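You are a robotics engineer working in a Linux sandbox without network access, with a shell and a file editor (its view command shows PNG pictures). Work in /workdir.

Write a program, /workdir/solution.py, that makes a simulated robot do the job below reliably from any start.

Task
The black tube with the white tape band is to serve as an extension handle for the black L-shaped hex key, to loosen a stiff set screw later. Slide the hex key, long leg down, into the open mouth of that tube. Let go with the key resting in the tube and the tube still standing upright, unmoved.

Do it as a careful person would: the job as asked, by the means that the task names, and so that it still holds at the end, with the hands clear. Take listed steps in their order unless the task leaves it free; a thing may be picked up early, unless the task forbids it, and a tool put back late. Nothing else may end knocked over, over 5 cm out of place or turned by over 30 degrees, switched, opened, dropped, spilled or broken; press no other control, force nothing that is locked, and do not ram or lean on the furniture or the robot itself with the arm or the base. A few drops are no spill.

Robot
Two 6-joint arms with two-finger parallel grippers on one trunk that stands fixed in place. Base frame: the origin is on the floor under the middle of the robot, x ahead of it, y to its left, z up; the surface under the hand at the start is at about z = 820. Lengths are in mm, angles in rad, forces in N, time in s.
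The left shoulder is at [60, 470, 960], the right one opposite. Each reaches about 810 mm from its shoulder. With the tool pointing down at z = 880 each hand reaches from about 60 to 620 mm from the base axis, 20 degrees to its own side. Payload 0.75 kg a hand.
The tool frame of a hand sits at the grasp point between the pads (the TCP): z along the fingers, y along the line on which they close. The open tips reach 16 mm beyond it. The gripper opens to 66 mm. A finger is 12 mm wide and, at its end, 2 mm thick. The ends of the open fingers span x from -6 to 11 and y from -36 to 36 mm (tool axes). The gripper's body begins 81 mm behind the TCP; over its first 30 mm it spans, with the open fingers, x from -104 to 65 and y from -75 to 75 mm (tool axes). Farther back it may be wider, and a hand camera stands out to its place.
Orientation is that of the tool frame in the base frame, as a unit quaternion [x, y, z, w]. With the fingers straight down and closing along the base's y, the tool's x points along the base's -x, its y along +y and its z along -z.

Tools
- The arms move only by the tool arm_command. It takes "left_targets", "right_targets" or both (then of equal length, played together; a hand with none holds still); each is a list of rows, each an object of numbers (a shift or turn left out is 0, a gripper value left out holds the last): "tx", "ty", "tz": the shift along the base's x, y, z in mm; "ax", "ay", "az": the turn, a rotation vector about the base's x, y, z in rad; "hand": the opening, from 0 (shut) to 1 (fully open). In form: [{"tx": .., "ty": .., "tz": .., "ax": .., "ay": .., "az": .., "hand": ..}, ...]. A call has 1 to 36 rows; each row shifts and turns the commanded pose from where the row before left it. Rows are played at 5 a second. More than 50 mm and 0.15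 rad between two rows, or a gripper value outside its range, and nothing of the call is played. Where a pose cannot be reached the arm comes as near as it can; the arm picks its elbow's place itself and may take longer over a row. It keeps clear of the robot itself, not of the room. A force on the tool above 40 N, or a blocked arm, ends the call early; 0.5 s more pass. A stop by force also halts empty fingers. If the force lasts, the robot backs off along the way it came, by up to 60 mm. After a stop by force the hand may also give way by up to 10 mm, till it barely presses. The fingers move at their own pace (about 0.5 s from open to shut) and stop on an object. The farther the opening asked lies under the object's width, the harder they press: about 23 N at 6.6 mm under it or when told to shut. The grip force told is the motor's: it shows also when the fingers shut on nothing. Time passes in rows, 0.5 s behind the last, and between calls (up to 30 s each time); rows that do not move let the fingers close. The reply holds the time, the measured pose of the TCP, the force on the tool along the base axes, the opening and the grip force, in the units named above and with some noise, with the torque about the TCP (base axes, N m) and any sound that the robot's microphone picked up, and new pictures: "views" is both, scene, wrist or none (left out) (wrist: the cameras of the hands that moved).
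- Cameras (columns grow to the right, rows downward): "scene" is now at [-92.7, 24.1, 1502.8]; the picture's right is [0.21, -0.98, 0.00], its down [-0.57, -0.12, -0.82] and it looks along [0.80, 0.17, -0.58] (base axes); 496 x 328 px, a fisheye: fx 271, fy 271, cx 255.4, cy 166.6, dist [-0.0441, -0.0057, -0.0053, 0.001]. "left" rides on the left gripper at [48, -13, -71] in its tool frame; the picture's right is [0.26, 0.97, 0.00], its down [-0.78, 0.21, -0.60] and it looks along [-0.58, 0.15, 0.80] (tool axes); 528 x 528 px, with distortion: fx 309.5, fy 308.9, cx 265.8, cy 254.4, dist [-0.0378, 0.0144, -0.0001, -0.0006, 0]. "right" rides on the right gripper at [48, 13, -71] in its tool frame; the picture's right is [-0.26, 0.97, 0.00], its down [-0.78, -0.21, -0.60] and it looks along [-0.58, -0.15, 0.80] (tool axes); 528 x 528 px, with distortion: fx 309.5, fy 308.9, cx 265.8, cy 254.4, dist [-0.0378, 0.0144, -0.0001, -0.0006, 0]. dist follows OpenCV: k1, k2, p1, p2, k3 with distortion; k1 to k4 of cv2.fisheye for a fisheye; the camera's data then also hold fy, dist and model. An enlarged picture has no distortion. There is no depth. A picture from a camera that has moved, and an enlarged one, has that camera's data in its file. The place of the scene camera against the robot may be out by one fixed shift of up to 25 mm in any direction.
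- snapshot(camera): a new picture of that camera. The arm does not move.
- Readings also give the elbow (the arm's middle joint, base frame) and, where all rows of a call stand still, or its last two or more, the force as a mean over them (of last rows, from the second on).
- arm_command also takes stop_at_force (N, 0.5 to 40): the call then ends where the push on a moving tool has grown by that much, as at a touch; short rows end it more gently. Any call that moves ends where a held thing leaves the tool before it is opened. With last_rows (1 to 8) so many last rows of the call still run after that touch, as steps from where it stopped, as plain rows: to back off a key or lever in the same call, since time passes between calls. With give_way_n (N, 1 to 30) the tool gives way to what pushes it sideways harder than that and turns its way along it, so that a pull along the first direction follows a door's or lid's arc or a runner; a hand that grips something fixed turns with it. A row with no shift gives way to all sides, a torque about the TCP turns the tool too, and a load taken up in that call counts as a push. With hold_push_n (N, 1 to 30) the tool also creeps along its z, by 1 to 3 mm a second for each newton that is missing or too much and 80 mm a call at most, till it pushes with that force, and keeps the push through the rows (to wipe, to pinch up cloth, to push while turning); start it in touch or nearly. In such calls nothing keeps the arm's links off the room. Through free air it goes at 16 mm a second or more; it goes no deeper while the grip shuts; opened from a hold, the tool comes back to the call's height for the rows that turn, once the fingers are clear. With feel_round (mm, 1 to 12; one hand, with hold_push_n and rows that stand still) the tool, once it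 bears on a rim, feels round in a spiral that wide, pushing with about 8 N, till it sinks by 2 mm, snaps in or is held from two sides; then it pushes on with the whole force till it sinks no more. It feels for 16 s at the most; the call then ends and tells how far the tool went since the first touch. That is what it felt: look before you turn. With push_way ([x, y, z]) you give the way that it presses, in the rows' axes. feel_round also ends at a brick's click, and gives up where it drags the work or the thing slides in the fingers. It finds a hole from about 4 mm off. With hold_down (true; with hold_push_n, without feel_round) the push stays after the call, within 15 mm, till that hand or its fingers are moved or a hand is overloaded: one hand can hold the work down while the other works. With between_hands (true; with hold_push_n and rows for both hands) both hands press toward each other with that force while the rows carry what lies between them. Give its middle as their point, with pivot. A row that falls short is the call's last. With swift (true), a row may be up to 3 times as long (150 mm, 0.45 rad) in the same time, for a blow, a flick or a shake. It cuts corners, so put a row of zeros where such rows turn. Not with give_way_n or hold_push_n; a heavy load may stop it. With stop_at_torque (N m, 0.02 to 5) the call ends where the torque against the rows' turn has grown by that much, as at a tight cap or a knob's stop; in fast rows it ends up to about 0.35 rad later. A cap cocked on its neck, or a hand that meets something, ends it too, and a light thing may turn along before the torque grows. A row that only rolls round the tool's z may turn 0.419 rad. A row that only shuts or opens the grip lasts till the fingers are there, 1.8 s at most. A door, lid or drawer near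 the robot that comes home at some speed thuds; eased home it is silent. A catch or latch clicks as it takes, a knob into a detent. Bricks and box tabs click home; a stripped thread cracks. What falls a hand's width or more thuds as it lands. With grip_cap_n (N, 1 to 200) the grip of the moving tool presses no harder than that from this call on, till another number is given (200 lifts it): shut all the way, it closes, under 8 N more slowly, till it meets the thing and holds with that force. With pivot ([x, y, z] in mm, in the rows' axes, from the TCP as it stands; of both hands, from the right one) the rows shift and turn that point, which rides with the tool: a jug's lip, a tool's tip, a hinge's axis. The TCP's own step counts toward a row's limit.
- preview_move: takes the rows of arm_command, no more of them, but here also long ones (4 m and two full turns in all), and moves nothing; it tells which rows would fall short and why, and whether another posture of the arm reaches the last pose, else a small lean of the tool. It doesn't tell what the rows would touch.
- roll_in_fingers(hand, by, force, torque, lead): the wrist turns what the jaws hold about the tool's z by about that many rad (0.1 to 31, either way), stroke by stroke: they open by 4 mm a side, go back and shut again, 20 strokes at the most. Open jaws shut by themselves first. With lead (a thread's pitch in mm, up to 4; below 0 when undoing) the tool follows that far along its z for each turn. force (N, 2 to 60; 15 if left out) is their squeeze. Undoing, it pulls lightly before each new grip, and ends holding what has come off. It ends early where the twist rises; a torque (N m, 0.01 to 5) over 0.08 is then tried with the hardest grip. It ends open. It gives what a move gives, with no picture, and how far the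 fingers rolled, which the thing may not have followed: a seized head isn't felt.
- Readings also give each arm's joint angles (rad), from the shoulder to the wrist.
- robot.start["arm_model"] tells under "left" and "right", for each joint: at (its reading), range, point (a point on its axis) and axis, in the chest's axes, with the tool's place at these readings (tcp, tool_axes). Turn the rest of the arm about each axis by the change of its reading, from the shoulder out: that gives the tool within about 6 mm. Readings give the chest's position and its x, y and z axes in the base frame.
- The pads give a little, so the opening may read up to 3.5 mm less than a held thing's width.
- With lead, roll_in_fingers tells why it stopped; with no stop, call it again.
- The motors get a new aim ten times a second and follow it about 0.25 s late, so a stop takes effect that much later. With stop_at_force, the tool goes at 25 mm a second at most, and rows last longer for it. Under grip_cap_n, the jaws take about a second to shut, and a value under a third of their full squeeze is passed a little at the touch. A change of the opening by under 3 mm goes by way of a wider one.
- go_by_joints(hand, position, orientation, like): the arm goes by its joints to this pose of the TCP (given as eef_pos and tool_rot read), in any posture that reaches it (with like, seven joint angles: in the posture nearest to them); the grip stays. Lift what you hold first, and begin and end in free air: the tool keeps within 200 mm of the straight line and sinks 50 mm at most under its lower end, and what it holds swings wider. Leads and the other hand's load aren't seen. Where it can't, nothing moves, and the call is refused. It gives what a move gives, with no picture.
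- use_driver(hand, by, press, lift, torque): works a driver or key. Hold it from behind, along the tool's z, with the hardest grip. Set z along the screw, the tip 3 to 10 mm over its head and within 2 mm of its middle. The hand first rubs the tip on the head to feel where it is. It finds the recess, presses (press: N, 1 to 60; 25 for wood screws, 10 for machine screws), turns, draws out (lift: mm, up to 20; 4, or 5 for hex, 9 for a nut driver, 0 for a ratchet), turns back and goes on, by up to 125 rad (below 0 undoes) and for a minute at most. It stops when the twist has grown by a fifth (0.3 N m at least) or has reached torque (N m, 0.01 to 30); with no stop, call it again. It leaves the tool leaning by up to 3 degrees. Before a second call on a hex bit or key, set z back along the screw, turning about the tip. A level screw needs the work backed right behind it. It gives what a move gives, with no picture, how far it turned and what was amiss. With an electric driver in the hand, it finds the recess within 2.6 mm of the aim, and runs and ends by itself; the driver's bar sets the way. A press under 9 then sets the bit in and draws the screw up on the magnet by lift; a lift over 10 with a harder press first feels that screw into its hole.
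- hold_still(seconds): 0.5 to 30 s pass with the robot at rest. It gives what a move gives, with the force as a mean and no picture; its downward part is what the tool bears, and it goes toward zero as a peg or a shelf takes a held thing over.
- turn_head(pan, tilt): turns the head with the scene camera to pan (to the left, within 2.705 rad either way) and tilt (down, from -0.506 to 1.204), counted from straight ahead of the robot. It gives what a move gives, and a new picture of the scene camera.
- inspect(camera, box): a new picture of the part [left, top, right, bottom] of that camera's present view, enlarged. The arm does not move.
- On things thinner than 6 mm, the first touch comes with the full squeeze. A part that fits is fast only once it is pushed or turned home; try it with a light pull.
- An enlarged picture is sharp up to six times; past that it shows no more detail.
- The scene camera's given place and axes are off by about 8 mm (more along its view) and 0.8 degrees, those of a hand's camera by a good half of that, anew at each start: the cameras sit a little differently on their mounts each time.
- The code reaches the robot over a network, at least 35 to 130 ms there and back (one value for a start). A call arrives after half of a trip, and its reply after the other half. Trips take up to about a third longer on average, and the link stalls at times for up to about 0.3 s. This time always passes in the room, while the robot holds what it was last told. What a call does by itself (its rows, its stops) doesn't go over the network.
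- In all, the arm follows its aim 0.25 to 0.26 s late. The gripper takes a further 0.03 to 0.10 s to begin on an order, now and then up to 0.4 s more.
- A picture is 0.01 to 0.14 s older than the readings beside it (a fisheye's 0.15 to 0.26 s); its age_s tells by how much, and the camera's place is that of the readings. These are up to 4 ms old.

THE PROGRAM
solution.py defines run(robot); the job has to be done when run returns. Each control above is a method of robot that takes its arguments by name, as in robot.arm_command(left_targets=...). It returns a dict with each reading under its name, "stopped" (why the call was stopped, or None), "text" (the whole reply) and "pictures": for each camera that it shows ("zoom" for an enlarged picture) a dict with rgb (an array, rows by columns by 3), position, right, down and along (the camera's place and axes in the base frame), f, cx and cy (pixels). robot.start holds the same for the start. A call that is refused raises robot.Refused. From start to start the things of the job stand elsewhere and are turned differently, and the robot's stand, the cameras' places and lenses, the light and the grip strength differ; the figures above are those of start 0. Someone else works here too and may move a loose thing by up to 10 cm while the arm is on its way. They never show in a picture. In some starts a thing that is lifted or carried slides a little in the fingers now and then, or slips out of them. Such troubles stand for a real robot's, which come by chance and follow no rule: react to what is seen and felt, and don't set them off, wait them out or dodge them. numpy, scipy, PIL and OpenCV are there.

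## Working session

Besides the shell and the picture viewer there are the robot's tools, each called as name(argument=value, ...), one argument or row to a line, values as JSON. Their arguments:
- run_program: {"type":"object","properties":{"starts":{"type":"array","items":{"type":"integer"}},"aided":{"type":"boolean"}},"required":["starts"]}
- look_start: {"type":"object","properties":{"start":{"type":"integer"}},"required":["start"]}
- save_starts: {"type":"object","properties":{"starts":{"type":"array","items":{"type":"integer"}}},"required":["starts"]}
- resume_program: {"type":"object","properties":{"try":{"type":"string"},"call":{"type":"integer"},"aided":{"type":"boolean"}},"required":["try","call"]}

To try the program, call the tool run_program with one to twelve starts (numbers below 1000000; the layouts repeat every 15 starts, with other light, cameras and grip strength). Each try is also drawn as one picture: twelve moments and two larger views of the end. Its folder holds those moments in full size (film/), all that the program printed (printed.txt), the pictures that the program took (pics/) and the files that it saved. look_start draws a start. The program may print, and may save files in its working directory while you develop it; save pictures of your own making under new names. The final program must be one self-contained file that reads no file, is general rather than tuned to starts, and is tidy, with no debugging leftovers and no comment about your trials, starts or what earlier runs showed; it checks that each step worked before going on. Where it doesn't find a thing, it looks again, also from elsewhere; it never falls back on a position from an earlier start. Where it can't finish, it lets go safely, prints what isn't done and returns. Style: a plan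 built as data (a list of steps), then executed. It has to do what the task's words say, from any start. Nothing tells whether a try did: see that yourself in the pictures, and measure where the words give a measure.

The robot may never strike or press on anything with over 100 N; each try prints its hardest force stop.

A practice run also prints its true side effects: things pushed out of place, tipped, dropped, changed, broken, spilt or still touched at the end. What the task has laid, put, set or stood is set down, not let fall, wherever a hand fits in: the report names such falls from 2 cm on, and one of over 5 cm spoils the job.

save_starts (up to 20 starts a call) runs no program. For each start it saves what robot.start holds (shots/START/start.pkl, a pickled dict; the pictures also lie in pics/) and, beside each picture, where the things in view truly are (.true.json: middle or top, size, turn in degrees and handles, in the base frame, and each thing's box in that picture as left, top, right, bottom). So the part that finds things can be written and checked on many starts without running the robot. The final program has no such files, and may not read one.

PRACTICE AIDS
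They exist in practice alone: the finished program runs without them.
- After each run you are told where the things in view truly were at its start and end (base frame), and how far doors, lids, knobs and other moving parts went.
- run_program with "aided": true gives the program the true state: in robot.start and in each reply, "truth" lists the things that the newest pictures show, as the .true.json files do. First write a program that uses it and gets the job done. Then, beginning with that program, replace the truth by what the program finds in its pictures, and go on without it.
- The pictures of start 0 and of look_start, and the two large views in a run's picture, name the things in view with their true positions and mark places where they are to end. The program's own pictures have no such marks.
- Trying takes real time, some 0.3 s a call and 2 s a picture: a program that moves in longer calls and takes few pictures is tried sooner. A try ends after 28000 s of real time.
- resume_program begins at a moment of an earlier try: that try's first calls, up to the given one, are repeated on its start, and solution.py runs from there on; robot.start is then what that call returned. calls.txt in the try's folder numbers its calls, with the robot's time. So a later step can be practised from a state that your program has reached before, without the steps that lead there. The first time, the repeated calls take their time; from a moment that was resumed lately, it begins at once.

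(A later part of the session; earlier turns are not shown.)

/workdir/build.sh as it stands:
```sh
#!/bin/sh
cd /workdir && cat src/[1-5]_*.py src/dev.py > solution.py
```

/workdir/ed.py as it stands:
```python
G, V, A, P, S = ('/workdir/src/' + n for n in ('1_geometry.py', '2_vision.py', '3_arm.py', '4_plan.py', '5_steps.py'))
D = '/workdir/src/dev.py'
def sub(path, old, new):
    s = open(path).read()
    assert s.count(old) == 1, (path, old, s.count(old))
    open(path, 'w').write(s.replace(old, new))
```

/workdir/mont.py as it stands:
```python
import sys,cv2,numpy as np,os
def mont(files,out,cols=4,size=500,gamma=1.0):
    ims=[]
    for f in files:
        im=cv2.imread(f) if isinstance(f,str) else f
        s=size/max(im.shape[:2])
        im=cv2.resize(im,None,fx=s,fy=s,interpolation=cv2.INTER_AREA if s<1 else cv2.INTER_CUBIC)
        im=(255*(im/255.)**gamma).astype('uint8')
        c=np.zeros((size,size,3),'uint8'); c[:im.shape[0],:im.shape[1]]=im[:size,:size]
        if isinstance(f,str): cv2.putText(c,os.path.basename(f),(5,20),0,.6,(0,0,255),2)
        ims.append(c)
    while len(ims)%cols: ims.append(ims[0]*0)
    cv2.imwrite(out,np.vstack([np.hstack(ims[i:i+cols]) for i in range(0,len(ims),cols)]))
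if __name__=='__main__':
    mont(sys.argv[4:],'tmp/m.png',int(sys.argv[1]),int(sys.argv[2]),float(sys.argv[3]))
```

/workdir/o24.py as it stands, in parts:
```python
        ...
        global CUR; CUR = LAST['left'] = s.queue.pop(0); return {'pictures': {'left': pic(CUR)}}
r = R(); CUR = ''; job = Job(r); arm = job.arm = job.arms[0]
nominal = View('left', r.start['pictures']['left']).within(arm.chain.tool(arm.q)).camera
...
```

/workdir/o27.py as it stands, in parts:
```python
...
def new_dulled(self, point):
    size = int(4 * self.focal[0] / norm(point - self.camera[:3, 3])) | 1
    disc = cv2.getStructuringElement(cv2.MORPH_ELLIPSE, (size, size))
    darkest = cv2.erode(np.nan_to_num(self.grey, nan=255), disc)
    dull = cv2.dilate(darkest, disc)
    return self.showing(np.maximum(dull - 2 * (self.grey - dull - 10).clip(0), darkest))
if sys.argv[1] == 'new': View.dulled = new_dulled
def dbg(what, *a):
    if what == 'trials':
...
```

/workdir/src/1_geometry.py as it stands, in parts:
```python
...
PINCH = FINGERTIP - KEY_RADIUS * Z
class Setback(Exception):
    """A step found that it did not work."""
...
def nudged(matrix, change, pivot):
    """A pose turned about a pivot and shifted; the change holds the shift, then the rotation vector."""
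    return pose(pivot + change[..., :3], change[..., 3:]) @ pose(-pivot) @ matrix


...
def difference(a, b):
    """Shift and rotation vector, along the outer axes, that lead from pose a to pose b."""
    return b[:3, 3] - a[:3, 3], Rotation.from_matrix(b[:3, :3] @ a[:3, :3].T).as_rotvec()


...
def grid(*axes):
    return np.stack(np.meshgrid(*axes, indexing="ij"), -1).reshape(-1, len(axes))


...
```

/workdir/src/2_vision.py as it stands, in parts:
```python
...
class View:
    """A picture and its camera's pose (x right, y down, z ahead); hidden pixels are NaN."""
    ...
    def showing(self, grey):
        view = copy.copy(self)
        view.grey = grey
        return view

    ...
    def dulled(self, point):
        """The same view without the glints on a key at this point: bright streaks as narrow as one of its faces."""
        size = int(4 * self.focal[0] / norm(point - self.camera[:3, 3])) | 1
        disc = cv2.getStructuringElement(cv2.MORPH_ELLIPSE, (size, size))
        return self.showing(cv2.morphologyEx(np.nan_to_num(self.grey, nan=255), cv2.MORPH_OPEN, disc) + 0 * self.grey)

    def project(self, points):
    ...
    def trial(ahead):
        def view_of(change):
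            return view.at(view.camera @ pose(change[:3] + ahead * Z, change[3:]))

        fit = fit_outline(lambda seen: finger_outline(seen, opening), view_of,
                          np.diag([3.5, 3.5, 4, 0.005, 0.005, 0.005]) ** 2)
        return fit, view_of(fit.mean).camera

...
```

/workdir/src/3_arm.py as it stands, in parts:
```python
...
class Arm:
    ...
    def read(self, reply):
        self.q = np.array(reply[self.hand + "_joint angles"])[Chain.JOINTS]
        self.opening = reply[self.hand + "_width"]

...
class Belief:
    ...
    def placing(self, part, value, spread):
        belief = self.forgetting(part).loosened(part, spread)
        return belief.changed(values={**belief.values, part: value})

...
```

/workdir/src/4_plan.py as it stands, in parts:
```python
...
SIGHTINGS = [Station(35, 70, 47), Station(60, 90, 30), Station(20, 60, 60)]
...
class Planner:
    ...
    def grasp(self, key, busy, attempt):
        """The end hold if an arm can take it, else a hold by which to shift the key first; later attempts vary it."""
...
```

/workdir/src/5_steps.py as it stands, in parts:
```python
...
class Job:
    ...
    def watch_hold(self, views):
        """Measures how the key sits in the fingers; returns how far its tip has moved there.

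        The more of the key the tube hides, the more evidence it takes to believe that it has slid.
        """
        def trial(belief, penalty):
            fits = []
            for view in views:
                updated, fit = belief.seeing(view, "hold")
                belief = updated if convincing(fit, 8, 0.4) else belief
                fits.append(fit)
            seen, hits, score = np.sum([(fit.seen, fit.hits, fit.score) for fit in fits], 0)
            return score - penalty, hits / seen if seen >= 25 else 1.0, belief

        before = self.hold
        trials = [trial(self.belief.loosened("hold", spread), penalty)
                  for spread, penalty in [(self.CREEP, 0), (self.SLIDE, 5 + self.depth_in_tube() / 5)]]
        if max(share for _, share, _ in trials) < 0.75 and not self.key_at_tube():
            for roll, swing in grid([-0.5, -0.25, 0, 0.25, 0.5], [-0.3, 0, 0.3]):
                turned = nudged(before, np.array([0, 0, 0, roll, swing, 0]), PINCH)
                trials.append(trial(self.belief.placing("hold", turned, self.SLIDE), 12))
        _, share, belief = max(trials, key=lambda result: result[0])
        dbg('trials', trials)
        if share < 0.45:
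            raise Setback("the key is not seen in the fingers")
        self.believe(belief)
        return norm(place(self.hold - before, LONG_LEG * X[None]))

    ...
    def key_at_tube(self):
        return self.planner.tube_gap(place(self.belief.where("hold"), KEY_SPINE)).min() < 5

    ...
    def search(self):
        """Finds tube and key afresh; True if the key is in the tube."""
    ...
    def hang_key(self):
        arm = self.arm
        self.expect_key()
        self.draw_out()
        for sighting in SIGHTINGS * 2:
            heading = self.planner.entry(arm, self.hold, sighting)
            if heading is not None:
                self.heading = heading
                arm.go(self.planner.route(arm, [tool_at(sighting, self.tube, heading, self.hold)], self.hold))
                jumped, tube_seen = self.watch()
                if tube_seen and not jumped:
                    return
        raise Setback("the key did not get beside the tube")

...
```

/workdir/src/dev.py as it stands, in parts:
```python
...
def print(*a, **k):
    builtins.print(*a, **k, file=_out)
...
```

```bash
cd /workdir && python - <<'EOF'
import pickle, glob, numpy as np
for f in sorted(glob.glob('tmp/rp/*_new.pkl')):
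    try: o = pickle.load(open(f.replace('_new','_old'),'rb'))
    except Exception: continue
    n = pickle.load(open(f,'rb'))
    do = {x[0]:x for x in o[0]}
    for x in n[0]:
        if x[0] in do and (abs(x[3]-do[x[0]][3])>.5 or abs(x[4]-do[x[0]][4])>1.5 or abs(x[1]-do[x[0]][1])>.08): print(f[7:18], np.round(do[x[0]],2), np.round(x,2))
    if '42' in f: print(o[2], n[2])
EOF
grep -n "Setback\|watch" runs/028_start42/out.txt | cut -c1-160
sed 's/^r = R(); CUR/exec(open("o27.py").read().split("def new_dulled")[1].split("if sys.argv")[0].join(["def new_dulled", ""])); View.dulled = new_dulled\nr = R(); CUR/' o24.py > tmp/o24n.py; python tmp/o24n.py | cut -c1-200 | grep trials
```

```text
027_start24 [ 3.800e+01  1.000e+00  9.970e+00 -4.000e-02 -8.589e+01] [ 3.800e+01  1.000e+00  9.980e+00 -3.000e-02 -8.925e+01]
027_start24 [ 4.100e+01  1.000e+00  4.950e+00 -4.000e-02 -8.554e+01] [ 4.100e+01  1.000e+00  4.950e+00 -3.000e-02 -8.889e+01]
028_start38 [ 3.600e+01  7.000e-01  9.616e+01 -1.500e-01  3.000e-02] [ 36.     0.8  102.27   0.27   0.96]
028_start38 [ 3.900e+01  6.800e-01  6.989e+01 -3.300e-01  3.000e-02] [39.    0.9  83.05  0.13  1.26]
028_start38 [ 4.200e+01  7.400e-01  3.586e+01 -3.000e-01  2.000e-02] [42.    0.92 42.28  0.17  0.81]
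028_start42 [58.    0.17  6.51 14.21 17.32] [ 58.     0.49  54.92  -5.64 -27.49]
["Setback at 'turn the key upright': the key is not seen in the fingers.", 'Done: the key hangs in the upright tube.'] ['diverged 60 go_by_joints']
029_start44 [ 49.     0.91 121.01   4.37 -29.51] [ 49.     0.83 112.25   3.78 -36.72]
029_start46 [41.    0.64 32.94 -0.25 -0.99] [41.    0.74 35.29 -0.22 -0.93]
029_start47 [ 26.     0.76  45.53  24.79 -23.13] [ 26.     0.69  41.12  32.46 -19.61]
13:27 t37 watch - hyp 0/2 0.81 (91 86) w4.3 grip [ 4.3 -0.  14.2] roll -0.0 piv -179.8 e-t [0. 0. 0.] tilt 1 None
15:30 t40 watch - hyp 0/2 0.82 (92 86) w4.3 grip [ 4.3 -0.  14.3] roll -0.0 piv -179.8 e-t [0. 0. 0.] tilt 1 None
23:54 t69 watch - hyp 0/2 1.00 (140 132) w4.6 grip [ 3.5  0.  13.9] roll 0.2 piv 0.3 e-t [0. 0. 0.] tilt 1 None
26:Setback at 'turn the key upright': the key is not seen in the fingers.
39:91 t131 watch - hyp 0/2 0.99 (81 74) w4.7 grip [ 1.6  0.  13.9] roll 0.2 piv 0.4 e-t [0. 0. 0.] tilt 2 None
42:94 t138 watch - hyp 0/2 0.88 (126 121) w4.7 grip [ 1.7  0.  14. ] roll -0.2 piv 0.3 e-t [0. 0. 0.] tilt 89 None
44:97 t143 watch T hyp 1/2 0.94 (138 140) w4.7 grip [ 1.5  0.1 14.5] roll -2.4 piv -1.9 e-t [0. 0. 0.] tilt 87 None
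46:100 t148 watch - hyp 0/2 0.97 (151 146) w4.7 grip [ 1.5  0.1 14.5] roll -2.4 piv -1.8 e-t [0. 0. 0.] tilt 89 None
48:103 t150 watch - hyp 0/2 0.94 (139 134) w4.7 grip [ 1.5  0.1 14.5] roll -2.4 piv -1.8 e-t [0. 0. 0.] tilt 89 None
51:106 t152 watch T hyp 1/2 0.94 (76 88) w4.7 grip [ 1.8  0.  14. ] roll -4.8 piv -1.0 e-t [0. 0. 0.] tilt 87 None
53:109 t154 watch T hyp 0/2 0.97 (55 50) w4.7 grip [ 1.8  0.  13.9] roll -4.8 piv -1.6 e-t [0. 0. 0.] tilt 90 None
55:112 t156 watch T hyp 0/2 0.97 (31 27) w4.7 grip [ 1.8  0.  14. ] roll -4.7 piv -1.8 e-t [0. 0. 0.] tilt 90 None
    trials [(155, np.float64(1.0), np.float64(-0.4), np.float64(-0.1)), (150, np.float64(1.0), np.float64(-0.5), np.float64(-0.2))]
    trials [(134, np.float64(0.9), np.float64(-0.5), np.float64(0.2)), (129, np.float64(0.92), np.float64(-0.6), np.float64(1.0))]
    trials [(119, np.float64(0.89), np.float64(-0.7), np.float64(0.2)), (115, np.float64(0.88), np.float64(-0.7), np.float64(0.8))]
    trials [(109, np.float64(0.81), np.float64(-0.7), np.float64(0.1)), (108, np.float64(0.8), np.float64(-0.8), np.float64(6.8))]
    trials [(74, np.float64(0.81), np.float64(-0.8), np.float64(0.1)), (65, np.float64(0.8), np.float64(-0.6), np.float64(1.4))]
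    trials [(35, np.float64(0.63), np.float64(-0.7), np.float64(0.2)), (29, np.float64(0.85), np.float64(-8.2), np.float64(0.3))]
    trials [(37, np.float64(0.68), np.float64(-0.7), np.float64(0.2)), (18, np.float64(0.64), np.float64(-1.6), np.float64(0.9))]
    trials [(97, np.float64(0.79), np.float64(-1.7), np.float64(-0.1)), (97, np.float64(0.8), np.float64(-2.7), np.float64(1.7))]
    trials [(105, np.float64(0.81), np.float64(-1.9), np.float64(-0.0)), (101, np.float64(0.73), np.float64(-2.4), np.float64(6.6))]
    trials [(74, np.float64(0.82), np.float64(-2.0), np.float64(-0.0)), (67, np.float64(0.81), np.float64(-2.2), np.float64(-0.1))]
    trials [(36, np.float64(0.65), np.float64(-2.0), np.float64(0.1)), (23, np.float64(0.78), np.float64(-9.8), np.float64(-0.0))]
```

```bash
cd /workdir && ls runs/028_start42/sees | tr '\n' ' '; python mont.py 2 640 1 runs/028_start42/sees/058_*.jpg; sed -n 24,38p runs/028_start42/out.txt | cut -c1-170; grep -h -o "hyp [0-9]*/17 [0-9.]*" runs/0{2[5-9],3}*/out.txt | sort -k3 | tr '\n' ';'
```

```text
007_head.jpg 010_head.jpg 010_left.jpg 011_head.jpg 011_left.jpg 014_head.jpg 015_left.jpg 017_left.jpg 020_left.jpg 027_head.jpg 027_left.jpg 030_head.jpg 030_left.jpg 038_head.jpg 038_left.jpg 039_head.jpg 039_left.jpg 042_head.jpg 043_left.jpg 045_left.jpg 048_left.jpg 054_head.jpg 054_left.jpg 058_head.jpg 058_left.jpg 061_head.jpg 061_left.jpg 070_head.jpg 073_head.jpg 073_left.jpg 074_head.jpg 074_left.jpg 077_head.jpg 078_left.jpg 080_left.jpg 085_left.jpg 091_head.jpg 091_left.jpg 094_head.jpg 094_left.jpg 097_head.jpg 097_left.jpg 100_head.jpg 100_left.jpg 103_head.jpg 103_left.jpg 106_head.jpg 106_left.jpg 109_head.jpg 109_left.jpg 112_head.jpg 112_left.jpg 116_head.jpg 118_head.jpg 119_head.jpg 54 t69 STEP shift the key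 if it lies awkwardly
54 t69 STEP turn the key upright
Setback at 'turn the key upright': the key is not seen in the fingers.
58 t80 STEP free the hands
68 t107 STEP find the tube and the key
70    fit30 99/100 0.99 2
70    fit52 105/105 1.00 3
70 found key [475.5 154.4 822.4] tube [ 425.  -186.3] true None None
70 t107 STEP hover over the key
74    fit52 105/105 1.00 3
74 hover left direct head hand [475. 154.] tube [ 425. -187.] true None None
74 t114 STEP close in on the key
85 take err [-1.7  1.2  7. ] off [-0.6 -0.1  0.3 -0.6 -1.6 -3. ]
85 t125 STEP take the key
86 touch [ 1.4 -1.5  0.4]
hyp 0/17 0.70;hyp 0/17 0.72;hyp 11/17 0.76;hyp 11/17 0.92;hyp 15/17 0.96;
```

View /workdir/tmp/m.png

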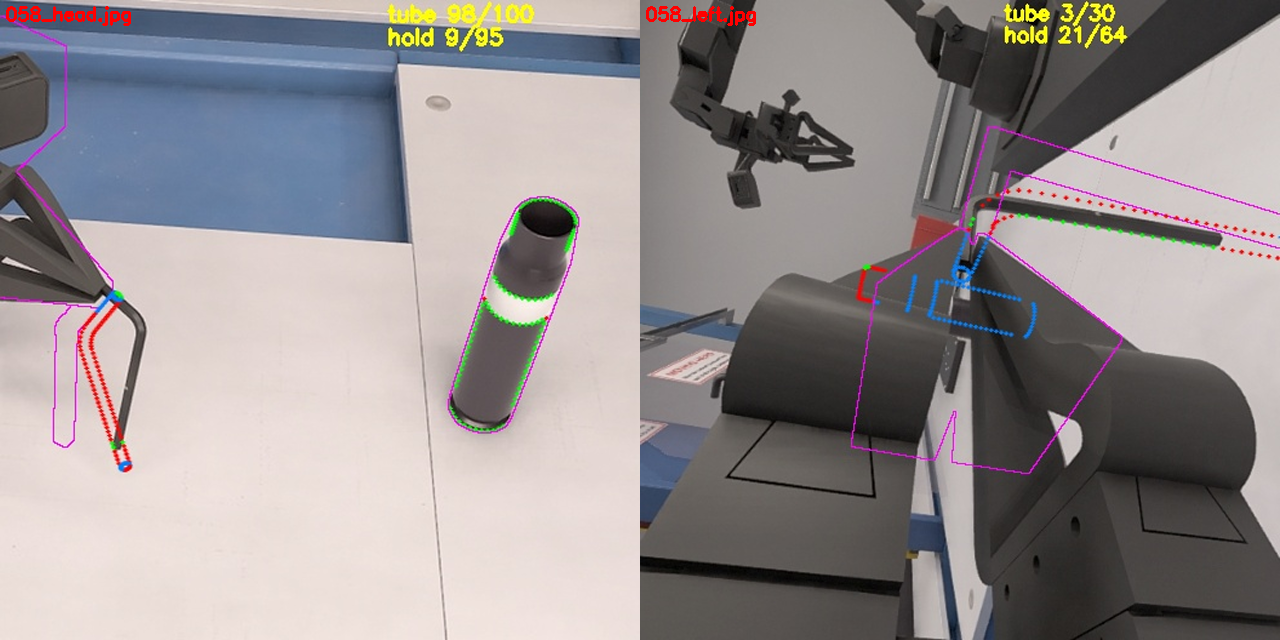

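```bash
cd /workdir && kill -- -$(cat /tmp/bash_jobs.1000/fa8235f56719/pid) 2>/dev/null; python - <<'EOF'
from ed import *
sub(V, '''        """The same view without the glints on a key at this point: bright streaks as narrow as one of its faces."""''',
 '''        """The same view with the glints on a key at this point made dark: bright streaks as narrow as its faces."""''')
sub(V, '''        return self.showing(cv2.morphologyEx(np.nan_to_num(self.grey, nan=255), cv2.MORPH_OPEN, disc) + 0 * self.grey)
''', '''        darkest = cv2.erode(np.nan_to_num(self.grey, nan=255), disc)
        dull = cv2.dilate(darkest, disc)
        return self.showing(np.maximum(dull - 2 * (self.grey - dull - 10).clip(0), darkest))
''')
sub(S, '''        if max(share for _, share, _ in trials) < 0.75 and not self.key_at_tube():
            for roll, swing in grid([-0.5, -0.25, 0, 0.25, 0.5], [-0.3, 0, 0.3]):
                turned = nudged(before, np.array([0, 0, 0, roll, swing, 0]), PINCH)
                trials.append(trial(self.belief.placing("hold", turned, self.SLIDE), 12))
''', '''        for swings in ([-0.3, 0, 0.3], [-0.6, 0.6], [-0.9, 0.9], [-1.2, 1.2]):
            if max(share for _, share, _ in trials) > 0.75 or self.key_at_tube():
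                break
            for change in grid([0], [0], [0], [-0.5, -0.25, 0, 0.25, 0.5], swings, [0]):
                trials.append(trial(self.belief.placing("hold", nudged(before, change, PINCH), self.SLIDE), 12))
''')
s = open('o27.py').read()
s = s.replace("if sys.argv[1] == 'new': View.dulled = new_dulled\n", "")
open('o27.py','w').write(s)
EOF
export OMP_NUM_THREADS=1; for n in 028_start42 029_start44; do python o27.py new $n & done; wait; python - <<'EOF'
import pickle, numpy as np
for n in ('028_start42', '029_start44'):
    o = pickle.load(open(f'tmp/rp/{n}_new.pkl','rb')); print(np.round(o[0],2).tolist(), o[2])
EOF
grep -n "Setback\|watch\|STEP" runs/029_start44/out.txt | cut -c1-130 | sed -n 8,40p
```

```text
[[27.0, 0.81, 90.92, -0.04, -179.77], [30.0, 0.82, 92.31, -0.05, -179.8], [54.0, 1.0, 140.05, 0.19, 0.25], [58.0, 0.78, 90.95, -2.12, -54.2]] ['diverged 60 go_by_joints']
[[49.0, 0.83, 112.25, 3.78, -36.72], [74.0, 1.0, 146.26, -0.46, 0.31], [99.0, 0.99, 144.88, -0.45, 0.42], [102.0, 1.0, 123.54, 1.61, -0.97], [105.0, 0.92, 121.4, 1.74, -1.63], [108.0, 0.85, 107.89, 1.85, -1.65], [111.0, 0.81, 74.04, 2.02, -1.36], [114.0, 0.68, 34.43, 2.06, -1.35], [117.0, 1.0, 14.72, 2.06, -1.35]] ["Setback at 'take the key': the key is not in the fingers.", "Setback at 'free the hands': stopped in row 3 (left hand): the held thing left the tool; the commanded pose is now the measured one.", "Setback at 'turn the key upright': stopped in row 1 (left hand): the held thing left the tool; the commanded pose is now the measured one.", "Setback at 'turn the key upright': stopped in row 26 (left hand): the held thing left the tool; the commanded pose is now the measured one.", 'Done: the key hangs in the upright tube.']
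16:Setback at 'free the hands': stopped in row 3 (left hand): the held thing left the tool; the commanded pose is now the measured
17:25 t35 STEP free the hands
18:29 t43 STEP find the tube and the key
22:31 t43 STEP hover over the key
25:35 t50 STEP close in on the key
27:43 t60 STEP take the key
29:49 t65 watch - hyp 1/2 0.91 (32 121) w5.5 grip [ 3.5 -0.5 17.6] roll 4.4 piv -29.5 e-t [0. 0. 0.] tilt 30 None
30:Setback at 'take the key': the key sits too near the fingertips.
31:49 t65 STEP free the hands
33:Setback at 'free the hands': stopped in row 1 (left hand): the held thing left the tool; the commanded pose is now the measured
34:50 t69 STEP free the hands
35:54 t77 STEP find the tube and the key
39:56 t77 STEP hover over the key
42:60 t85 STEP close in on the key
44:68 t94 STEP take the key
46:74 t99 watch - hyp 0/2 1.00 (146 141) w4.3 grip [ 3.2  0.  14. ] roll -0.4 piv 0.3 e-t [0. 0. 0.] tilt 0 None
47:74 t99 STEP shift the key if it lies awkwardly
48:74 t99 STEP turn the key upright
50:Setback at 'turn the key upright': stopped in row 26 (left hand): the held thing left the tool; the commanded pose is now the m
51:75 t107 STEP free the hands
52:79 t114 STEP find the tube and the key
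56:81 t114 STEP hover over the key
59:85 t122 STEP close in on the key
61:93 t132 STEP take the key
63:99 t137 watch - hyp 0/2 0.99 (145 140) w4.4 grip [ 2.4  0.1 13.9] roll -0.4 piv 0.4 e-t [0. 0. 0.] tilt 0 None
64:99 t137 STEP shift the key if it lies awkwardly
65:99 t137 STEP turn the key upright
66:102 t146 watch T hyp 1/2 1.00 (117 124) w4.4 grip [ 2.4  0.1 14.1] roll 1.6 piv -1.0 e-t [0. 0. 0.] tilt 89 None
67:102 t146 STEP hang the key beside the tube
68:105 t150 watch T hyp 0/2 0.91 (121 116) w4.4 grip [ 2.5  0.1 13.8] roll 1.8 piv -1.4 e-t [0. 0. 0.] tilt 90 None
69:105 t150 STEP aim at the mouth
70:108 t155 watch - hyp 0/2 0.85 (108 103) w4.4 grip [ 2.5  0.1 13.9] roll 1.9 piv -1.5 e-t [0. 0. 0.] tilt 90 None
72:108 t155 STEP slide the key in
```

```bash
cd /workdir && python - <<'EOF'
import glob,re
out=[]
for f in sorted(glob.glob('runs/0[23]*/out.txt')):
    L=open(f).read().split('\n'); best=(0,0)
    for i,l in enumerate(L):
        m=re.search(r'watch .*roll (\S+) piv (\S+)',l)
        if m and re.match(r'\s+steer',L[i+1]):
            x=(float(m[1]),float(m[2]))
            if abs(x[0])+abs(x[1])>abs(best[0])+abs(best[1]): best=x
    if abs(best[0])+abs(best[1])>8: out.append((f[5:16],best))
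print(out)
EOF
python - <<'EOF'
from ed import *
sub(S, '''        for sighting in SIGHTINGS * 2:
            heading =''', '''        for sighting in SIGHTINGS * 2:
            if norm(difference(self.hold, self.grasp.hold)[1]) > 0.6:
                raise Setback("the key has swung round in the fingers")
            heading =''')
EOF
./build.sh
```

```text
[('024_start12', (7.6, -2.3)), ('024_start20', (29.8, -3.2)), ('027_start24', (10.4, 0.9)), ('027_start28', (9.9, -0.1)), ('027_start29', (8.3, -0.5)), ('028_start35', (6.7, -2.7)), ('028_start36', (7.4, -1.3)), ('029_start47', (9.0, -0.9)), ('034_start84', (11.1, -0.2))]
```

run_program(
  starts=[74,81,75,76,77,78,79,85,86,87,88,89],
)

```text
start 74: the program ran to its end; ended at 105 s after 80 calls; force stops 0; side effects: none; picture: runs/036_start74/film.png
truly, at the start (base frame, mm): hex key middle [283.0, 220.0, 822.0], turned -51.0 degrees; short tube top [312.0, 61.0, 831.0], turned -128.0 degrees; gauge plunger middle [550.0, -450.0, 1096.0], slid to -0.0 (shut 0.0, open 45.0); red cap middle [561.0, -592.0, 987.0], turned -90.0 degrees; capped black tube middle [561.0, -592.0, 908.0], turned -90.0 degrees; capped black tube middle [561.0, -654.0, 908.0], turned -20.0 degrees; red cap middle [561.0, -716.0, 987.0], turned 50.0 degrees; check scale middle [335.0, -680.0, 829.0], turned -90.0 degrees; green tube rack middle [530.0, -685.0, 850.0], turned -90.0 degrees; capped black tube middle [561.0, -716.0, 908.0], turned 50.0 degrees; outfeed guard middle [702.0, -503.0, 1151.0], slid to 0.0 (shut 0.0, open 380.0); white-taped tube middle [312.0, 61.0, 896.0], turned -128.0 degrees; jar lid middle [570.0, -860.0, 944.0], turned -90.0 degrees
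truly, at the end (base frame, mm): hex key middle [331.0, 52.0, 931.0], turned 157.0 degrees; short tube top [312.0, 61.0, 831.0], turned -128.0 degrees; gauge plunger middle [550.0, -450.0, 1096.0], slid to -0.0 (shut 0.0, open 45.0); red cap middle [311.0, 679.0, 830.0], turned -90.0 degrees; check scale middle [335.0, -680.0, 829.0], turned -90.0 degrees; red cap middle [561.0, -592.0, 987.0], turned -90.0 degrees; red cap middle [358.0, 705.0, 830.0], turned -90.0 degrees; check scale tare button middle [249.0, -735.0, 839.0], slid to -0.0 (shut 0.0, open 2.0); red cap middle [311.0, 725.0, 830.0], turned -90.0 degrees; red cap middle [561.0, -654.0, 987.0], turned -20.0 degrees; cap tray middle [335.0, 725.0, 829.0], turned -90.0 degrees; capped black tube middle [561.0, -592.0, 908.0], turned -90.0 degrees; red cap middle [358.0, 751.0, 830.0], turned -90.0 degrees; red cap middle [311.0, 771.0, 830.0], turned -90.0 degrees; capped black tube middle [561.0, -654.0, 908.0], turned -20.0 degrees; red cap middle [561.0, -716.0, 987.0], turned 50.0 degrees
truly, parts that move: gauge plunger slides from 0 (shut) to 45 (open) mm: -0 at the start, -0 to -0 on the way, -0 at the end; outfeed guard slides from 0 (shut) to 380 (open) mm: 0 at the start, 0 to 0 on the way, 0 at the end; check scale tare button slides from 0 (shut) to 2 (open) mm: -0 at the start, -0 to -0 on the way, -0 at the end

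start 81: the program ran to its end; ended at 125 s after 79 calls; force stops 0; side effects: none; picture: runs/036_start81/film.png
truly, at the start (base frame, mm): hex key middle [294.0, 21.0, 822.0], turned 57.0 degrees; short tube top [465.0, -178.0, 831.0], turned 142.0 degrees; white-taped tube middle [465.0, -178.0, 896.0], turned 142.0 degrees; gauge plunger middle [550.0, -500.0, 1096.0], slid to -0.0 (shut 0.0, open 45.0)
truly, at the end (base frame, mm): hex key middle [482.0, -167.0, 931.0], turned -131.0 degrees; short tube top [465.0, -178.0, 831.0], turned 142.0 degrees; gauge plunger middle [550.0, -500.0, 1096.0], slid to -0.0 (shut 0.0, open 45.0); red cap middle [311.0, 629.0, 830.0], turned -90.0 degrees; red cap middle [358.0, 655.0, 830.0], turned -90.0 degrees; red cap middle [311.0, 675.0, 830.0], turned -90.0 degrees; cap tray middle [335.0, 675.0, 829.0], turned -90.0 degrees; red cap middle [358.0, 701.0, 830.0], turned -90.0 degrees; red cap middle [311.0, 721.0, 830.0], turned -90.0 degrees; red cap middle [561.0, -642.0, 987.0], turned -90.0 degrees; check scale middle [335.0, -730.0, 829.0], turned -90.0 degrees; white-taped tube middle [465.0, -178.0, 896.0], turned 142.0 degrees; capped black tube middle [561.0, -642.0, 908.0], turned -90.0 degrees; red cap middle [561.0, -704.0, 987.0], turned -20.0 degrees; emergency stop button middle [607.0, 640.0, 905.0], slid to 0.0 (shut 0.0, open 8.0); rubber stamp middle [440.0, 772.0, 859.0], turned -90.0 degrees
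truly, parts that move: gauge plunger slides from 0 (shut) to 45 (open) mm: -0 at the start, -0 to -0 on the way, -0 at the end; emergency stop button slides from 0 (shut) to 8 (open) mm: 0 at the start, 0 to 0 on the way, 0 at the end; check scale tare button slides from 0 (shut) to 2 (open) mm: -0 at the start, -0 to -0 on the way, -0 at the end

start 75: the program ran to its end; ended at 261 s after 165 calls; force stops 0; side effects: none; picture: runs/036_start75/film.png
truly, at the start (base frame, mm): hex key middle [345.0, 95.0, 822.0], turned -23.0 degrees; short tube top [427.0, -85.0, 831.0], turned 129.0 degrees; white-taped tube middle [427.0, -85.0, 896.0], turned 129.0 degrees
truly, at the end (base frame, mm): hex key middle [406.0, -84.0, 931.0], turned 1.0 degrees; short tube top [427.0, -85.0, 831.0], turned 129.0 degrees; red cap middle [361.0, 629.0, 830.0], turned -90.0 degrees; red cap middle [361.0, 675.0, 830.0], turned -90.0 degrees; gauge plunger middle [600.0, -500.0, 1096.0], slid to -0.0 (shut 0.0, open 45.0); red cap middle [408.0, 655.0, 830.0], turned -90.0 degrees; cap tray middle [385.0, 675.0, 829.0], turned -90.0 degrees; red cap middle [361.0, 721.0, 830.0], turned -90.0 degrees; red cap middle [408.0, 701.0, 830.0], turned -90.0 degrees; check scale middle [385.0, -730.0, 829.0], turned -90.0 degrees; check scale tare button middle [299.0, -785.0, 839.0], slid to -0.0 (shut 0.0, open 2.0); red cap middle [611.0, -642.0, 987.0], turned -90.0 degrees; capped black tube middle [611.0, -642.0, 908.0], turned -90.0 degrees; red cap middle [611.0, -704.0, 987.0], turned -20.0 degrees; white-taped tube middle [427.0, -85.0, 896.0], turned 129.0 degrees
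truly, parts that move: gauge plunger slides from 0 (shut) to 45 (open) mm: -0 at the start, -0 to -0 on the way, -0 at the end; reset button slides from 0 (shut) to 4 (open) mm: -0 at the start, -0 to -0 on the way, -0 at the end; check scale tare button slides from 0 (shut) to 2 (open) mm: -0 at the start, -0 to -0 on the way, -0 at the end; cycle button slides from 0 (shut) to 4 (open) mm: -0 at the start, -0 to -0 on the way, -0 at the end

start 76: the program ran to its end; ended at 132 s after 94 calls; force stops 0; side effects: none; picture: runs/036_start76/film.png
truly, at the start (base frame, mm): hex key middle [396.0, 77.0, 822.0], turned 14.0 degrees; short tube top [285.0, -98.0, 831.0], turned -88.0 degrees; white-taped tube middle [285.0, -98.0, 896.0], turned -88.0 degrees
truly, at the end (base frame, mm): hex key middle [302.0, -108.0, 931.0], turned 149.0 degrees; short tube top [285.0, -98.0, 831.0], turned -88.0 degrees; red cap middle [311.0, 579.0, 830.0], turned -90.0 degrees; red cap middle [358.0, 605.0, 830.0], turned -90.0 degrees; red cap middle [311.0, 625.0, 830.0], turned -90.0 degrees; gauge plunger middle [550.0, -550.0, 1096.0], slid to -0.0 (shut 0.0, open 45.0); cap tray middle [335.0, 625.0, 829.0], turned -90.0 degrees; red cap middle [358.0, 651.0, 830.0], turned -90.0 degrees; red cap middle [311.0, 671.0, 830.0], turned -90.0 degrees; rubber stamp middle [440.0, 722.0, 859.0], turned -90.0 degrees; red cap middle [561.0, -692.0, 987.0], turned -90.0 degrees; white-taped tube middle [285.0, -98.0, 896.0], turned -88.0 degrees; emergency stop button middle [607.0, 590.0, 905.0], slid to 0.0 (shut 0.0, open 8.0); check scale middle [335.0, -780.0, 829.0], turned -90.0 degrees; capped black tube middle [561.0, -692.0, 908.0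], turned -90.0 degrees; red cap middle [561.0, -754.0, 987.0], turned -20.0 degrees
truly, parts that move: emergency stop button slides from 0 (shut) to 8 (open) mm: 0 at the start, 0 to 0 on the way, 0 at the end; gauge plunger slides from 0 (shut) to 45 (open) mm: -0 at the start, -0 to -0 on the way, -0 at the end; reset button slides from 0 (shut) to 4 (open) mm: -0 at the start, -0 to -0 on the way, -0 at the end; cycle button slides from 0 (shut) to 4 (open) mm: -0 at the start, -0 to -0 on the way, -0 at the end

start 77: the program ran to its end; ended at 72 s after 50 calls; force stops 0; side effects: none; picture: runs/036_start77/film.png
truly, at the start (base frame, mm): hex key middle [343.0, 117.0, 822.0], turned 126.0 degrees; short tube top [376.0, -3.0, 831.0], turned -70.0 degrees; white-taped tube middle [376.0, -3.0, 896.0], turned -70.0 degrees
truly, at the end (base frame, mm): hex key middle [396.0, -8.0, 931.0], turned 168.0 degrees; short tube top [376.0, -3.0, 831.0], turned -70.0 degrees; red cap middle [361.0, 629.0, 830.0], turned -90.0 degrees; gauge plunger middle [600.0, -500.0, 1096.0], slid to -0.0 (shut 0.0, open 45.0); red cap middle [361.0, 675.0, 830.0], turned -90.0 degrees; red cap middle [408.0, 655.0, 830.0], turned -90.0 degrees; cap tray middle [385.0, 675.0, 829.0], turned -90.0 degrees; red cap middle [361.0, 721.0, 830.0], turned -90.0 degrees; red cap middle [408.0, 701.0, 830.0], turned -90.0 degrees; check scale middle [385.0, -730.0, 829.0], turned -90.0 degrees; red cap middle [611.0, -642.0, 987.0], turned -90.0 degrees; check scale tare button middle [299.0, -785.0, 839.0], slid to -0.0 (shut 0.0, open 2.0); capped black tube middle [611.0, -642.0, 908.0], turned -90.0 degrees; red cap middle [611.0, -704.0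, 987.0], turned -20.0 degrees
truly, parts that move: reset button slides from 0 (shut) to 4 (open) mm: -0 at the start, -0 to -0 on the way, -0 at the end; gauge plunger slides from 0 (shut) to 45 (open) mm: -0 at the start, -0 to -0 on the way, -0 at the end; check scale tare button slides from 0 (shut) to 2 (open) mm: -0 at the start, -0 to -0 on the way, -0 at the end

start 78: the program ran to its end; ended at 85 s after 59 calls; force stops 0; side effects: none; picture: runs/036_start78/film.png
truly, at the start (base frame, mm): hex key middle [370.0, 273.0, 822.0], turned -16.0 degrees; short tube top [409.0, -141.0, 831.0], turned -174.0 degrees; white-taped tube middle [409.0, -141.0, 896.0], turned -174.0 degrees; gauge plunger middle [550.0, -450.0, 1096.0], slid to -0.0 (shut 0.0, open 45.0)
truly, at the end (base frame, mm): hex key middle [430.0, -138.0, 931.0], turned -177.0 degrees; short tube top [409.0, -141.0, 831.0], turned -174.0 degrees; gauge plunger middle [550.0, -450.0, 1096.0], slid to -0.0 (shut 0.0, open 45.0); red cap middle [311.0, 679.0, 830.0], turned -90.0 degrees; red cap middle [561.0, -592.0, 987.0], turned -90.0 degrees; check scale middle [335.0, -680.0, 829.0], turned -90.0 degrees; red cap middle [358.0, 705.0, 830.0], turned -90.0 degrees; red cap middle [311.0, 725.0, 830.0], turned -90.0 degrees; check scale tare button middle [249.0, -735.0, 839.0], slid to -0.0 (shut 0.0, open 2.0); red cap middle [561.0, -654.0, 987.0], turned -20.0 degrees; cap tray middle [335.0, 725.0, 829.0], turned -90.0 degrees; capped black tube middle [561.0, -592.0, 908.0], turned -90.0 degrees; red cap middle [358.0, 751.0, 830.0], turned -90.0 degrees; white-taped tube middle [409.0, -141.0, 896.0], turned -174.0 degrees; red cap middle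 [311.0, 771.0, 830.0], turned -90.0 degrees; capped black tube middle [561.0, -654.0, 908.0], turned -20.0 degrees
truly, parts that move: gauge plunger slides from 0 (shut) to 45 (open) mm: -0 at the start, -0 to -0 on the way, -0 at the end; outfeed guard slides from 0 (shut) to 380 (open) mm: 0 at the start, 0 to 0 on the way, 0 at the end; emergency stop button slides from 0 (shut) to 8 (open) mm: 0 at the start, 0 to 0 on the way, 0 at the end; reset button slides from 0 (shut) to 4 (open) mm: -0 at the start, -0 to -0 on the way, -0 at the end; check scale tare button slides from 0 (shut) to 2 (open) mm: -0 at the start, -0 to -0 on the way, -0 at the end

start 79: the program ran to its end; ended at 127 s after 96 calls; force stops 0; side effects: none; picture: runs/036_start79/film.png
truly, at the start (base frame, mm): hex key middle [381.0, 233.0, 822.0], turned -31.0 degrees; short tube top [539.0, -46.0, 831.0], turned -85.0 degrees; white-taped tube middle [539.0, -46.0, 896.0], turned -85.0 degrees
truly, at the end (base frame, mm): hex key middle [556.0, -37.0, 931.0], turned -157.0 degrees; short tube top [539.0, -46.0, 831.0], turned -85.0 degrees; red cap middle [361.0, 629.0, 830.0], turned -90.0 degrees; gauge plunger middle [600.0, -500.0, 1096.0], slid to -0.0 (shut 0.0, open 45.0); red cap middle [361.0, 675.0, 830.0], turned -90.0 degrees; red cap middle [408.0, 655.0, 830.0], turned -90.0 degrees; cap tray middle [385.0, 675.0, 829.0], turned -90.0 degrees; red cap middle [361.0, 721.0, 830.0], turned -90.0 degrees; red cap middle [408.0, 701.0, 830.0], turned -90.0 degrees; check scale middle [385.0, -730.0, 829.0], turned -90.0 degrees; red cap middle [611.0, -642.0, 987.0], turned -90.0 degrees; check scale tare button middle [299.0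, -785.0, 839.0], slid to -0.0 (shut 0.0, open 2.0); capped black tube middle [611.0, -642.0, 908.0], turned -90.0 degrees; red cap middle [611.0, -704.0, 987.0], turned -20.0 degrees
truly, parts that move: gauge plunger slides from 0 (shut) to 45 (open) mm: -0 at the start, -0 to -0 on the way, -0 at the end; reset button slides from 0 (shut) to 4 (open) mm: -0 at the start, -0 to -0 on the way, -0 at the end; check scale tare button slides from 0 (shut) to 2 (open) mm: -0 at the start, -0 to -0 on the way, -0 at the end

start 85: the program ran to its end; ended at 86 s after 64 calls; force stops 0; side effects: none; picture: runs/036_start85/film.png
truly, at the start (base frame, mm): hex key middle [404.0, 237.0, 822.0], turned 43.0 degrees; short tube top [436.0, -158.0, 831.0], turned 151.0 degrees; white-taped tube middle [436.0, -158.0, 896.0], turned 151.0 degrees
truly, at the end (base frame, mm): hex key middle [456.0, -155.0, 931.0], turned -176.0 degrees; short tube top [436.0, -158.0, 831.0], turned 151.0 degrees; gauge plunger middle [550.0, -500.0, 1096.0], slid to -0.0 (shut 0.0, open 45.0); red cap middle [311.0, 629.0, 830.0], turned -90.0 degrees; red cap middle [358.0, 655.0, 830.0], turned -90.0 degrees; red cap middle [311.0, 675.0, 830.0], turned -90.0 degrees; cap tray middle [335.0, 675.0, 829.0], turned -90.0 degrees; red cap middle [358.0, 701.0, 830.0], turned -90.0 degrees; red cap middle [311.0, 721.0, 830.0], turned -90.0 degrees; red cap middle [561.0, -642.0, 987.0], turned -90.0 degrees; check scale middle [335.0, -730.0, 829.0], turned -90.0 degrees; white-taped tube middle [436.0, -158.0, 896.0], turned 151.0 degrees; capped black tube middle [561.0, -642.0, 908.0], turned -90.0 degrees; red cap middle [561.0, -704.0, 987.0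], turned -20.0 degrees; emergency stop button middle [607.0, 640.0, 905.0], slid to 0.0 (shut 0.0, open 8.0); rubber stamp middle [440.0, 772.0, 859.0], turned -90.0 degrees
truly, parts that move: emergency stop button slides from 0 (shut) to 8 (open) mm: 0 at the start, 0 to 0 on the way, 0 at the end; gauge plunger slides from 0 (shut) to 45 (open) mm: -0 at the start, -0 to -0 on the way, -0 at the end; dose dial turns from 0 (shut) to 90 (open) degrees: 0 at the start, 0 to 0 on the way, 0 at the end

start 86: the program ran to its end; ended at 81 s after 51 calls; force stops 0; side effects: none; picture: runs/036_start86/film.png
truly, at the start (base frame, mm): hex key middle [318.0, 104.0, 822.0], turned 74.0 degrees; short tube top [506.0, -20.0, 831.0], turned 172.0 degrees; white-taped tube middle [506.0, -20.0, 896.0], turned 172.0 degrees
truly, at the end (base frame, mm): hex key middle [523.0, -10.0, 931.0], turned -159.0 degrees; short tube top [506.0, -20.0, 831.0], turned 172.0 degrees; gauge plunger middle [550.0, -450.0, 1096.0], slid to -0.0 (shut 0.0, open 45.0); red cap middle [311.0, 679.0, 830.0], turned -90.0 degrees; red cap middle [561.0, -592.0, 987.0], turned -90.0 degrees; check scale middle [335.0, -680.0, 829.0], turned -90.0 degrees; red cap middle [358.0, 705.0, 830.0], turned -90.0 degrees; red cap middle [311.0, 725.0, 830.0], turned -90.0 degrees; cap tray middle [335.0, 725.0, 829.0], turned -90.0 degrees; check scale tare button middle [249.0, -735.0, 839.0], slid to -0.0 (shut 0.0, open 2.0); red cap middle [561.0, -654.0, 987.0], turned -20.0 degrees; capped black tube middle [561.0, -592.0, 908.0], turned -90.0 degrees; red cap middle [358.0, 751.0, 830.0], turned -90.0 degrees; red cap middle [311.0, 771.0, 830.0],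 turned -90.0 degrees; capped black tube middle [561.0, -654.0, 908.0], turned -20.0 degrees; red cap middle [561.0, -716.0, 987.0], turned 50.0 degrees
truly, parts that move: gauge plunger slides from 0 (shut) to 45 (open) mm: -0 at the start, -0 to -0 on the way, -0 at the end; check scale tare button slides from 0 (shut) to 2 (open) mm: -0 at the start, -0 to -0 on the way, -0 at the end

start 87: the program ran to its end; ended at 192 s after 139 calls; force stops 0; side effects: none; picture: runs/036_start87/film.png
truly, at the start (base frame, mm): hex key middle [468.0, 58.0, 822.0], turned 62.0 degrees; short tube top [420.0, -191.0, 831.0], turned 67.0 degrees; white-taped tube middle [420.0, -191.0, 896.0], turned 67.0 degrees
truly, at the end (base frame, mm): hex key middle [440.0, -186.0, 931.0], turned -169.0 degrees; short tube top [420.0, -191.0, 831.0], turned 67.0 degrees; red cap middle [311.0, 579.0, 830.0], turned -90.0 degrees; gauge plunger middle [550.0, -550.0, 1096.0], slid to -0.0 (shut 0.0, open 45.0); red cap middle [311.0, 625.0, 830.0], turned -90.0 degrees; red cap middle [358.0, 605.0, 830.0], turned -90.0 degrees; cap tray middle [335.0, 625.0, 829.0], turned -90.0 degrees; red cap middle [358.0, 651.0, 830.0], turned -90.0 degrees; red cap middle [311.0, 671.0, 830.0], turned -90.0 degrees; white-taped tube middle [420.0, -191.0, 896.0], turned 67.0 degrees; red cap middle [561.0, -692.0, 987.0], turned -90.0 degrees; rubber stamp middle [440.0, 722.0, 859.0], turned -90.0 degrees; check scale middle [335.0, -780.0, 829.0], turned -90.0 degrees; emergency stop button middle [607.0, 590.0, 905.0], slid to 0.0 (shut 0.0, open 8.0); capped black tube middle [561.0, -692.0, 908.0], turned -90.0 degrees; red cap middle [561.0,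 -754.0, 987.0], turned -20.0 degrees
truly, parts that move: gauge plunger slides from 0 (shut) to 45 (open) mm: -0 at the start, -0 to -0 on the way, -0 at the end; reset button slides from 0 (shut) to 4 (open) mm: -0 at the start, -0 to -0 on the way, -0 at the end; emergency stop button slides from 0 (shut) to 8 (open) mm: 0 at the start, 0 to 0 on the way, 0 at the end; cycle button slides from 0 (shut) to 4 (open) mm: -0 at the start, -0 to -0 on the way, -0 at the end

start 88: the program ran to its end; ended at 116 s after 84 calls; force stops 0; side effects: none; picture: runs/036_start88/film.png
truly, at the start (base frame, mm): hex key middle [478.0, 53.0, 822.0], turned 95.0 degrees; short tube top [397.0, 33.0, 831.0], turned -169.0 degrees; white-taped tube middle [397.0, 33.0, 896.0], turned -169.0 degrees
truly, at the end (base frame, mm): hex key middle [418.0, 36.0, 931.0], turned -168.0 degrees; short tube top [397.0, 33.0, 831.0], turned -169.0 degrees; red cap middle [361.0, 629.0, 830.0], turned -90.0 degrees; red cap middle [361.0, 675.0, 830.0], turned -90.0 degrees; gauge plunger middle [600.0, -500.0, 1096.0], slid to -0.0 (shut 0.0, open 45.0); red cap middle [408.0, 655.0, 830.0], turned -90.0 degrees; cap tray middle [385.0, 675.0, 829.0], turned -90.0 degrees; red cap middle [361.0, 721.0, 830.0], turned -90.0 degrees; red cap middle [408.0, 701.0, 830.0], turned -90.0 degrees; check scale middle [385.0, -730.0, 829.0], turned -90.0 degrees; red cap middle [611.0, -642.0, 987.0], turned -90.0 degrees; check scale tare button middle [299.0, -785.0, 839.0], slid to -0.0 (shut 0.0, open 2.0); capped black tube middle [611.0, -642.0, 908.0], turned -90.0 degrees; red cap middle [611.0, -704.0, 987.0], turned -20.0 degrees
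truly, parts that move: reset button slides from 0 (shut) to 4 (open) mm: -0 at the start, -0 to -0 on the way, -0 at the end; gauge plunger slides from 0 (shut) to 45 (open) mm: -0 at the start, -0 to -0 on the way, -0 at the end; check scale tare button slides from 0 (shut) to 2 (open) mm: -0 at the start, -0 to -0 on the way, -0 at the end

start 89: the program ran to its end; ended at 62 s after 50 calls; force stops 0; side effects: none; picture: runs/036_start89/film.png
truly, at the start (base frame, mm): hex key middle [283.0, 220.0, 822.0], turned -51.0 degrees; short tube top [312.0, 61.0, 831.0], turned -128.0 degrees; gauge plunger middle [550.0, -450.0, 1096.0], slid to -0.0 (shut 0.0, open 45.0); red cap middle [561.0, -592.0, 987.0], turned -90.0 degrees; capped black tube middle [561.0, -592.0, 908.0], turned -90.0 degrees; capped black tube middle [561.0, -654.0, 908.0], turned -20.0 degrees; red cap middle [561.0, -716.0, 987.0], turned 50.0 degrees; check scale middle [335.0, -680.0, 829.0], turned -90.0 degrees; green tube rack middle [530.0, -685.0, 850.0], turned -90.0 degrees; capped black tube middle [561.0, -716.0, 908.0], turned 50.0 degrees; outfeed guard middle [702.0, -503.0, 1151.0], slid to 0.0 (shut 0.0, open 380.0); check scale tare button middle [249.0, -735.0, 839.0], slid to -0.0 (shut 0.0, open 2.0); white-taped tube middle [312.0, 61.0, 896.0], turned -128.0 degrees; red cap middle [311.0, 679.0, 830.0], turned -90.0 degrees; reset button middle [526.0, 682.0, 883.0], slid to -0.0 (shut 0.0, open 4.0); red cap middle [358.0, 705.0, 830.0], turned -90.0 degrees
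truly, at the end (base frame, mm): hex key middle [331.0, 53.0, 931.0], turned 157.0 degrees; short tube top [312.0, 61.0, 831.0], turned -128.0 degrees; gauge plunger middle [550.0, -450.0, 1096.0], slid to -0.0 (shut 0.0, open 45.0); red cap middle [311.0, 679.0, 830.0], turned -90.0 degrees; check scale middle [335.0, -680.0, 829.0], turned -90.0 degrees; red cap middle [561.0, -592.0, 987.0], turned -90.0 degrees; red cap middle [358.0, 705.0, 830.0], turned -90.0 degrees; red cap middle [311.0, 725.0, 830.0], turned -90.0 degrees; check scale tare button middle [249.0, -735.0, 839.0], slid to -0.0 (shut 0.0, open 2.0); red cap middle [561.0, -654.0, 987.0], turned -20.0 degrees; cap tray middle [335.0, 725.0, 829.0], turned -90.0 degrees; capped black tube middle [561.0, -592.0, 908.0], turned -90.0 degrees; red cap middle [358.0, 751.0, 830.0], turned -90.0 degrees; red cap middle [311.0, 771.0, 830.0], turned -90.0 degrees; capped black tube middle [561.0, -654.0, 908.0], turned -20.0 degrees; red cap middle [561.0, -716.0, 987.0], turned 50.0 degrees
truly, parts that move: gauge plunger slides from 0 (shut) to 45 (open) mm: -0 at the start, -0 to -0 on the way, -0 at the end; outfeed guard slides from 0 (shut) to 380 (open) mm: 0 at the start, 0 to 0 on the way, 0 at the end; check scale tare button slides from 0 (shut) to 2 (open) mm: -0 at the start, -0 to -0 on the way, -0 at the end; reset button slides from 0 (shut) to 4 (open) mm: -0 at the start, -0 to -0 on the way, -0 at the end
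```

```bash
cd /workdir && cat > scan.py <<'EOF'
import glob, re, sys, numpy as np
for f in sorted(glob.glob(f'runs/{sys.argv[1]}_*/out.txt')):
    t = open(f).read()
    sb = [re.sub(r'stopped in row \d+ \(\w+ hand\): |; the commanded.*|Setback at ', '', l) for l in t.split('\n') if 'Setback' in l or 'Traceback' in l or 'Not done' in l or 'not seen just' in l]
    st = [(float(m[1]), np.array(m[2].split(), float), np.array(m[3].split(), float)) for m in re.finditer(r'steer (\S+) \[(.*?)\] \[(.*?)\]', t)]
    inn = [max(np.hypot(*a[:2]), np.hypot(*b)) for h, a, b in st if h < 100]
    sh = [float(x) for x in re.findall(r'hyp \d+/\d+ ([\d.]+)', t)]
    mv = re.findall(r'tube shift \[(.*?)\]', t)
    print(f[9:-8], 'steers', len(st), 'max in-tube %.1f' % max(inn, default=0), 'min share %.2f' % min(sh, default=0), 'shift', mv[-1:] , *sb, sep=' | ')
EOF
python scan.py 036
```

```text
start74 | steers | 5 | max in-tube 6.2 | min share 0.75 | shift | ['-0.1  0.1  0. '] | 'turn the key upright': the held thing left the tool
start75 | steers | 5 | max in-tube 2.0 | min share 0.80 | shift | [' 0.  -0.   0.1'] | 'turn the key upright': the held thing left the tool | 'close in on the key': the key has been moved. | 'check the result': the key is no longer seen in the tube. | 'check the result': the key is no longer seen in the tube. | 'check the result': the key is no longer seen in the tube. | 'check the result': the key is no longer seen in the tube. | Not done: the key is not known to rest in the tube; gave up at 'check the result'.
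start76 | steers | 4 | max in-tube 1.7 | min share 0.55 | shift | ['0.  0.1 0. '] | 'close in on the key': the key has been moved.
start77 | steers | 4 | max in-tube 2.6 | min share 0.80 | shift | ['-0.  0.  0.']
start78 | steers | 5 | max in-tube 1.7 | min share 0.85 | shift | [' 0. -0.  0.'] | 'aim at the mouth': the tube or the key has moved.
start79 | steers | 4 | max in-tube 2.0 | min share 0.79 | shift | ['-0.1  0.1  0. '] | 'take the key': the held thing left the tool | 'take the key': the held thing left the tool
start81 | steers | 4 | max in-tube 2.0 | min share 0.95 | shift | ['-0.  0.  0.'] | 'turn the key upright': the held thing left the tool
start85 | steers | 4 | max in-tube 1.8 | min share 0.78 | shift | ['0. 0. 0.'] | 'close in on the key': the key has been moved.
start86 | steers | 4 | max in-tube 1.2 | min share 0.80 | shift | ['-0.1  0.1 -0. ']
start87 | steers | 4 | max in-tube 0.9 | min share 0.86 | shift | ['-0.1 -0.1  0.1'] | 'close in on the key': the key has been moved. | 'take the key': the fingers missed the key. | 'take the key': the fingers missed the key.
start88 | steers | 4 | max in-tube 2.1 | min share 0.85 | shift | ['0. 0. 0.']
start89 | steers | 4 | max in-tube 2.8 | min share 0.72 | shift | ['-0.1  0.1  0. ']
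```

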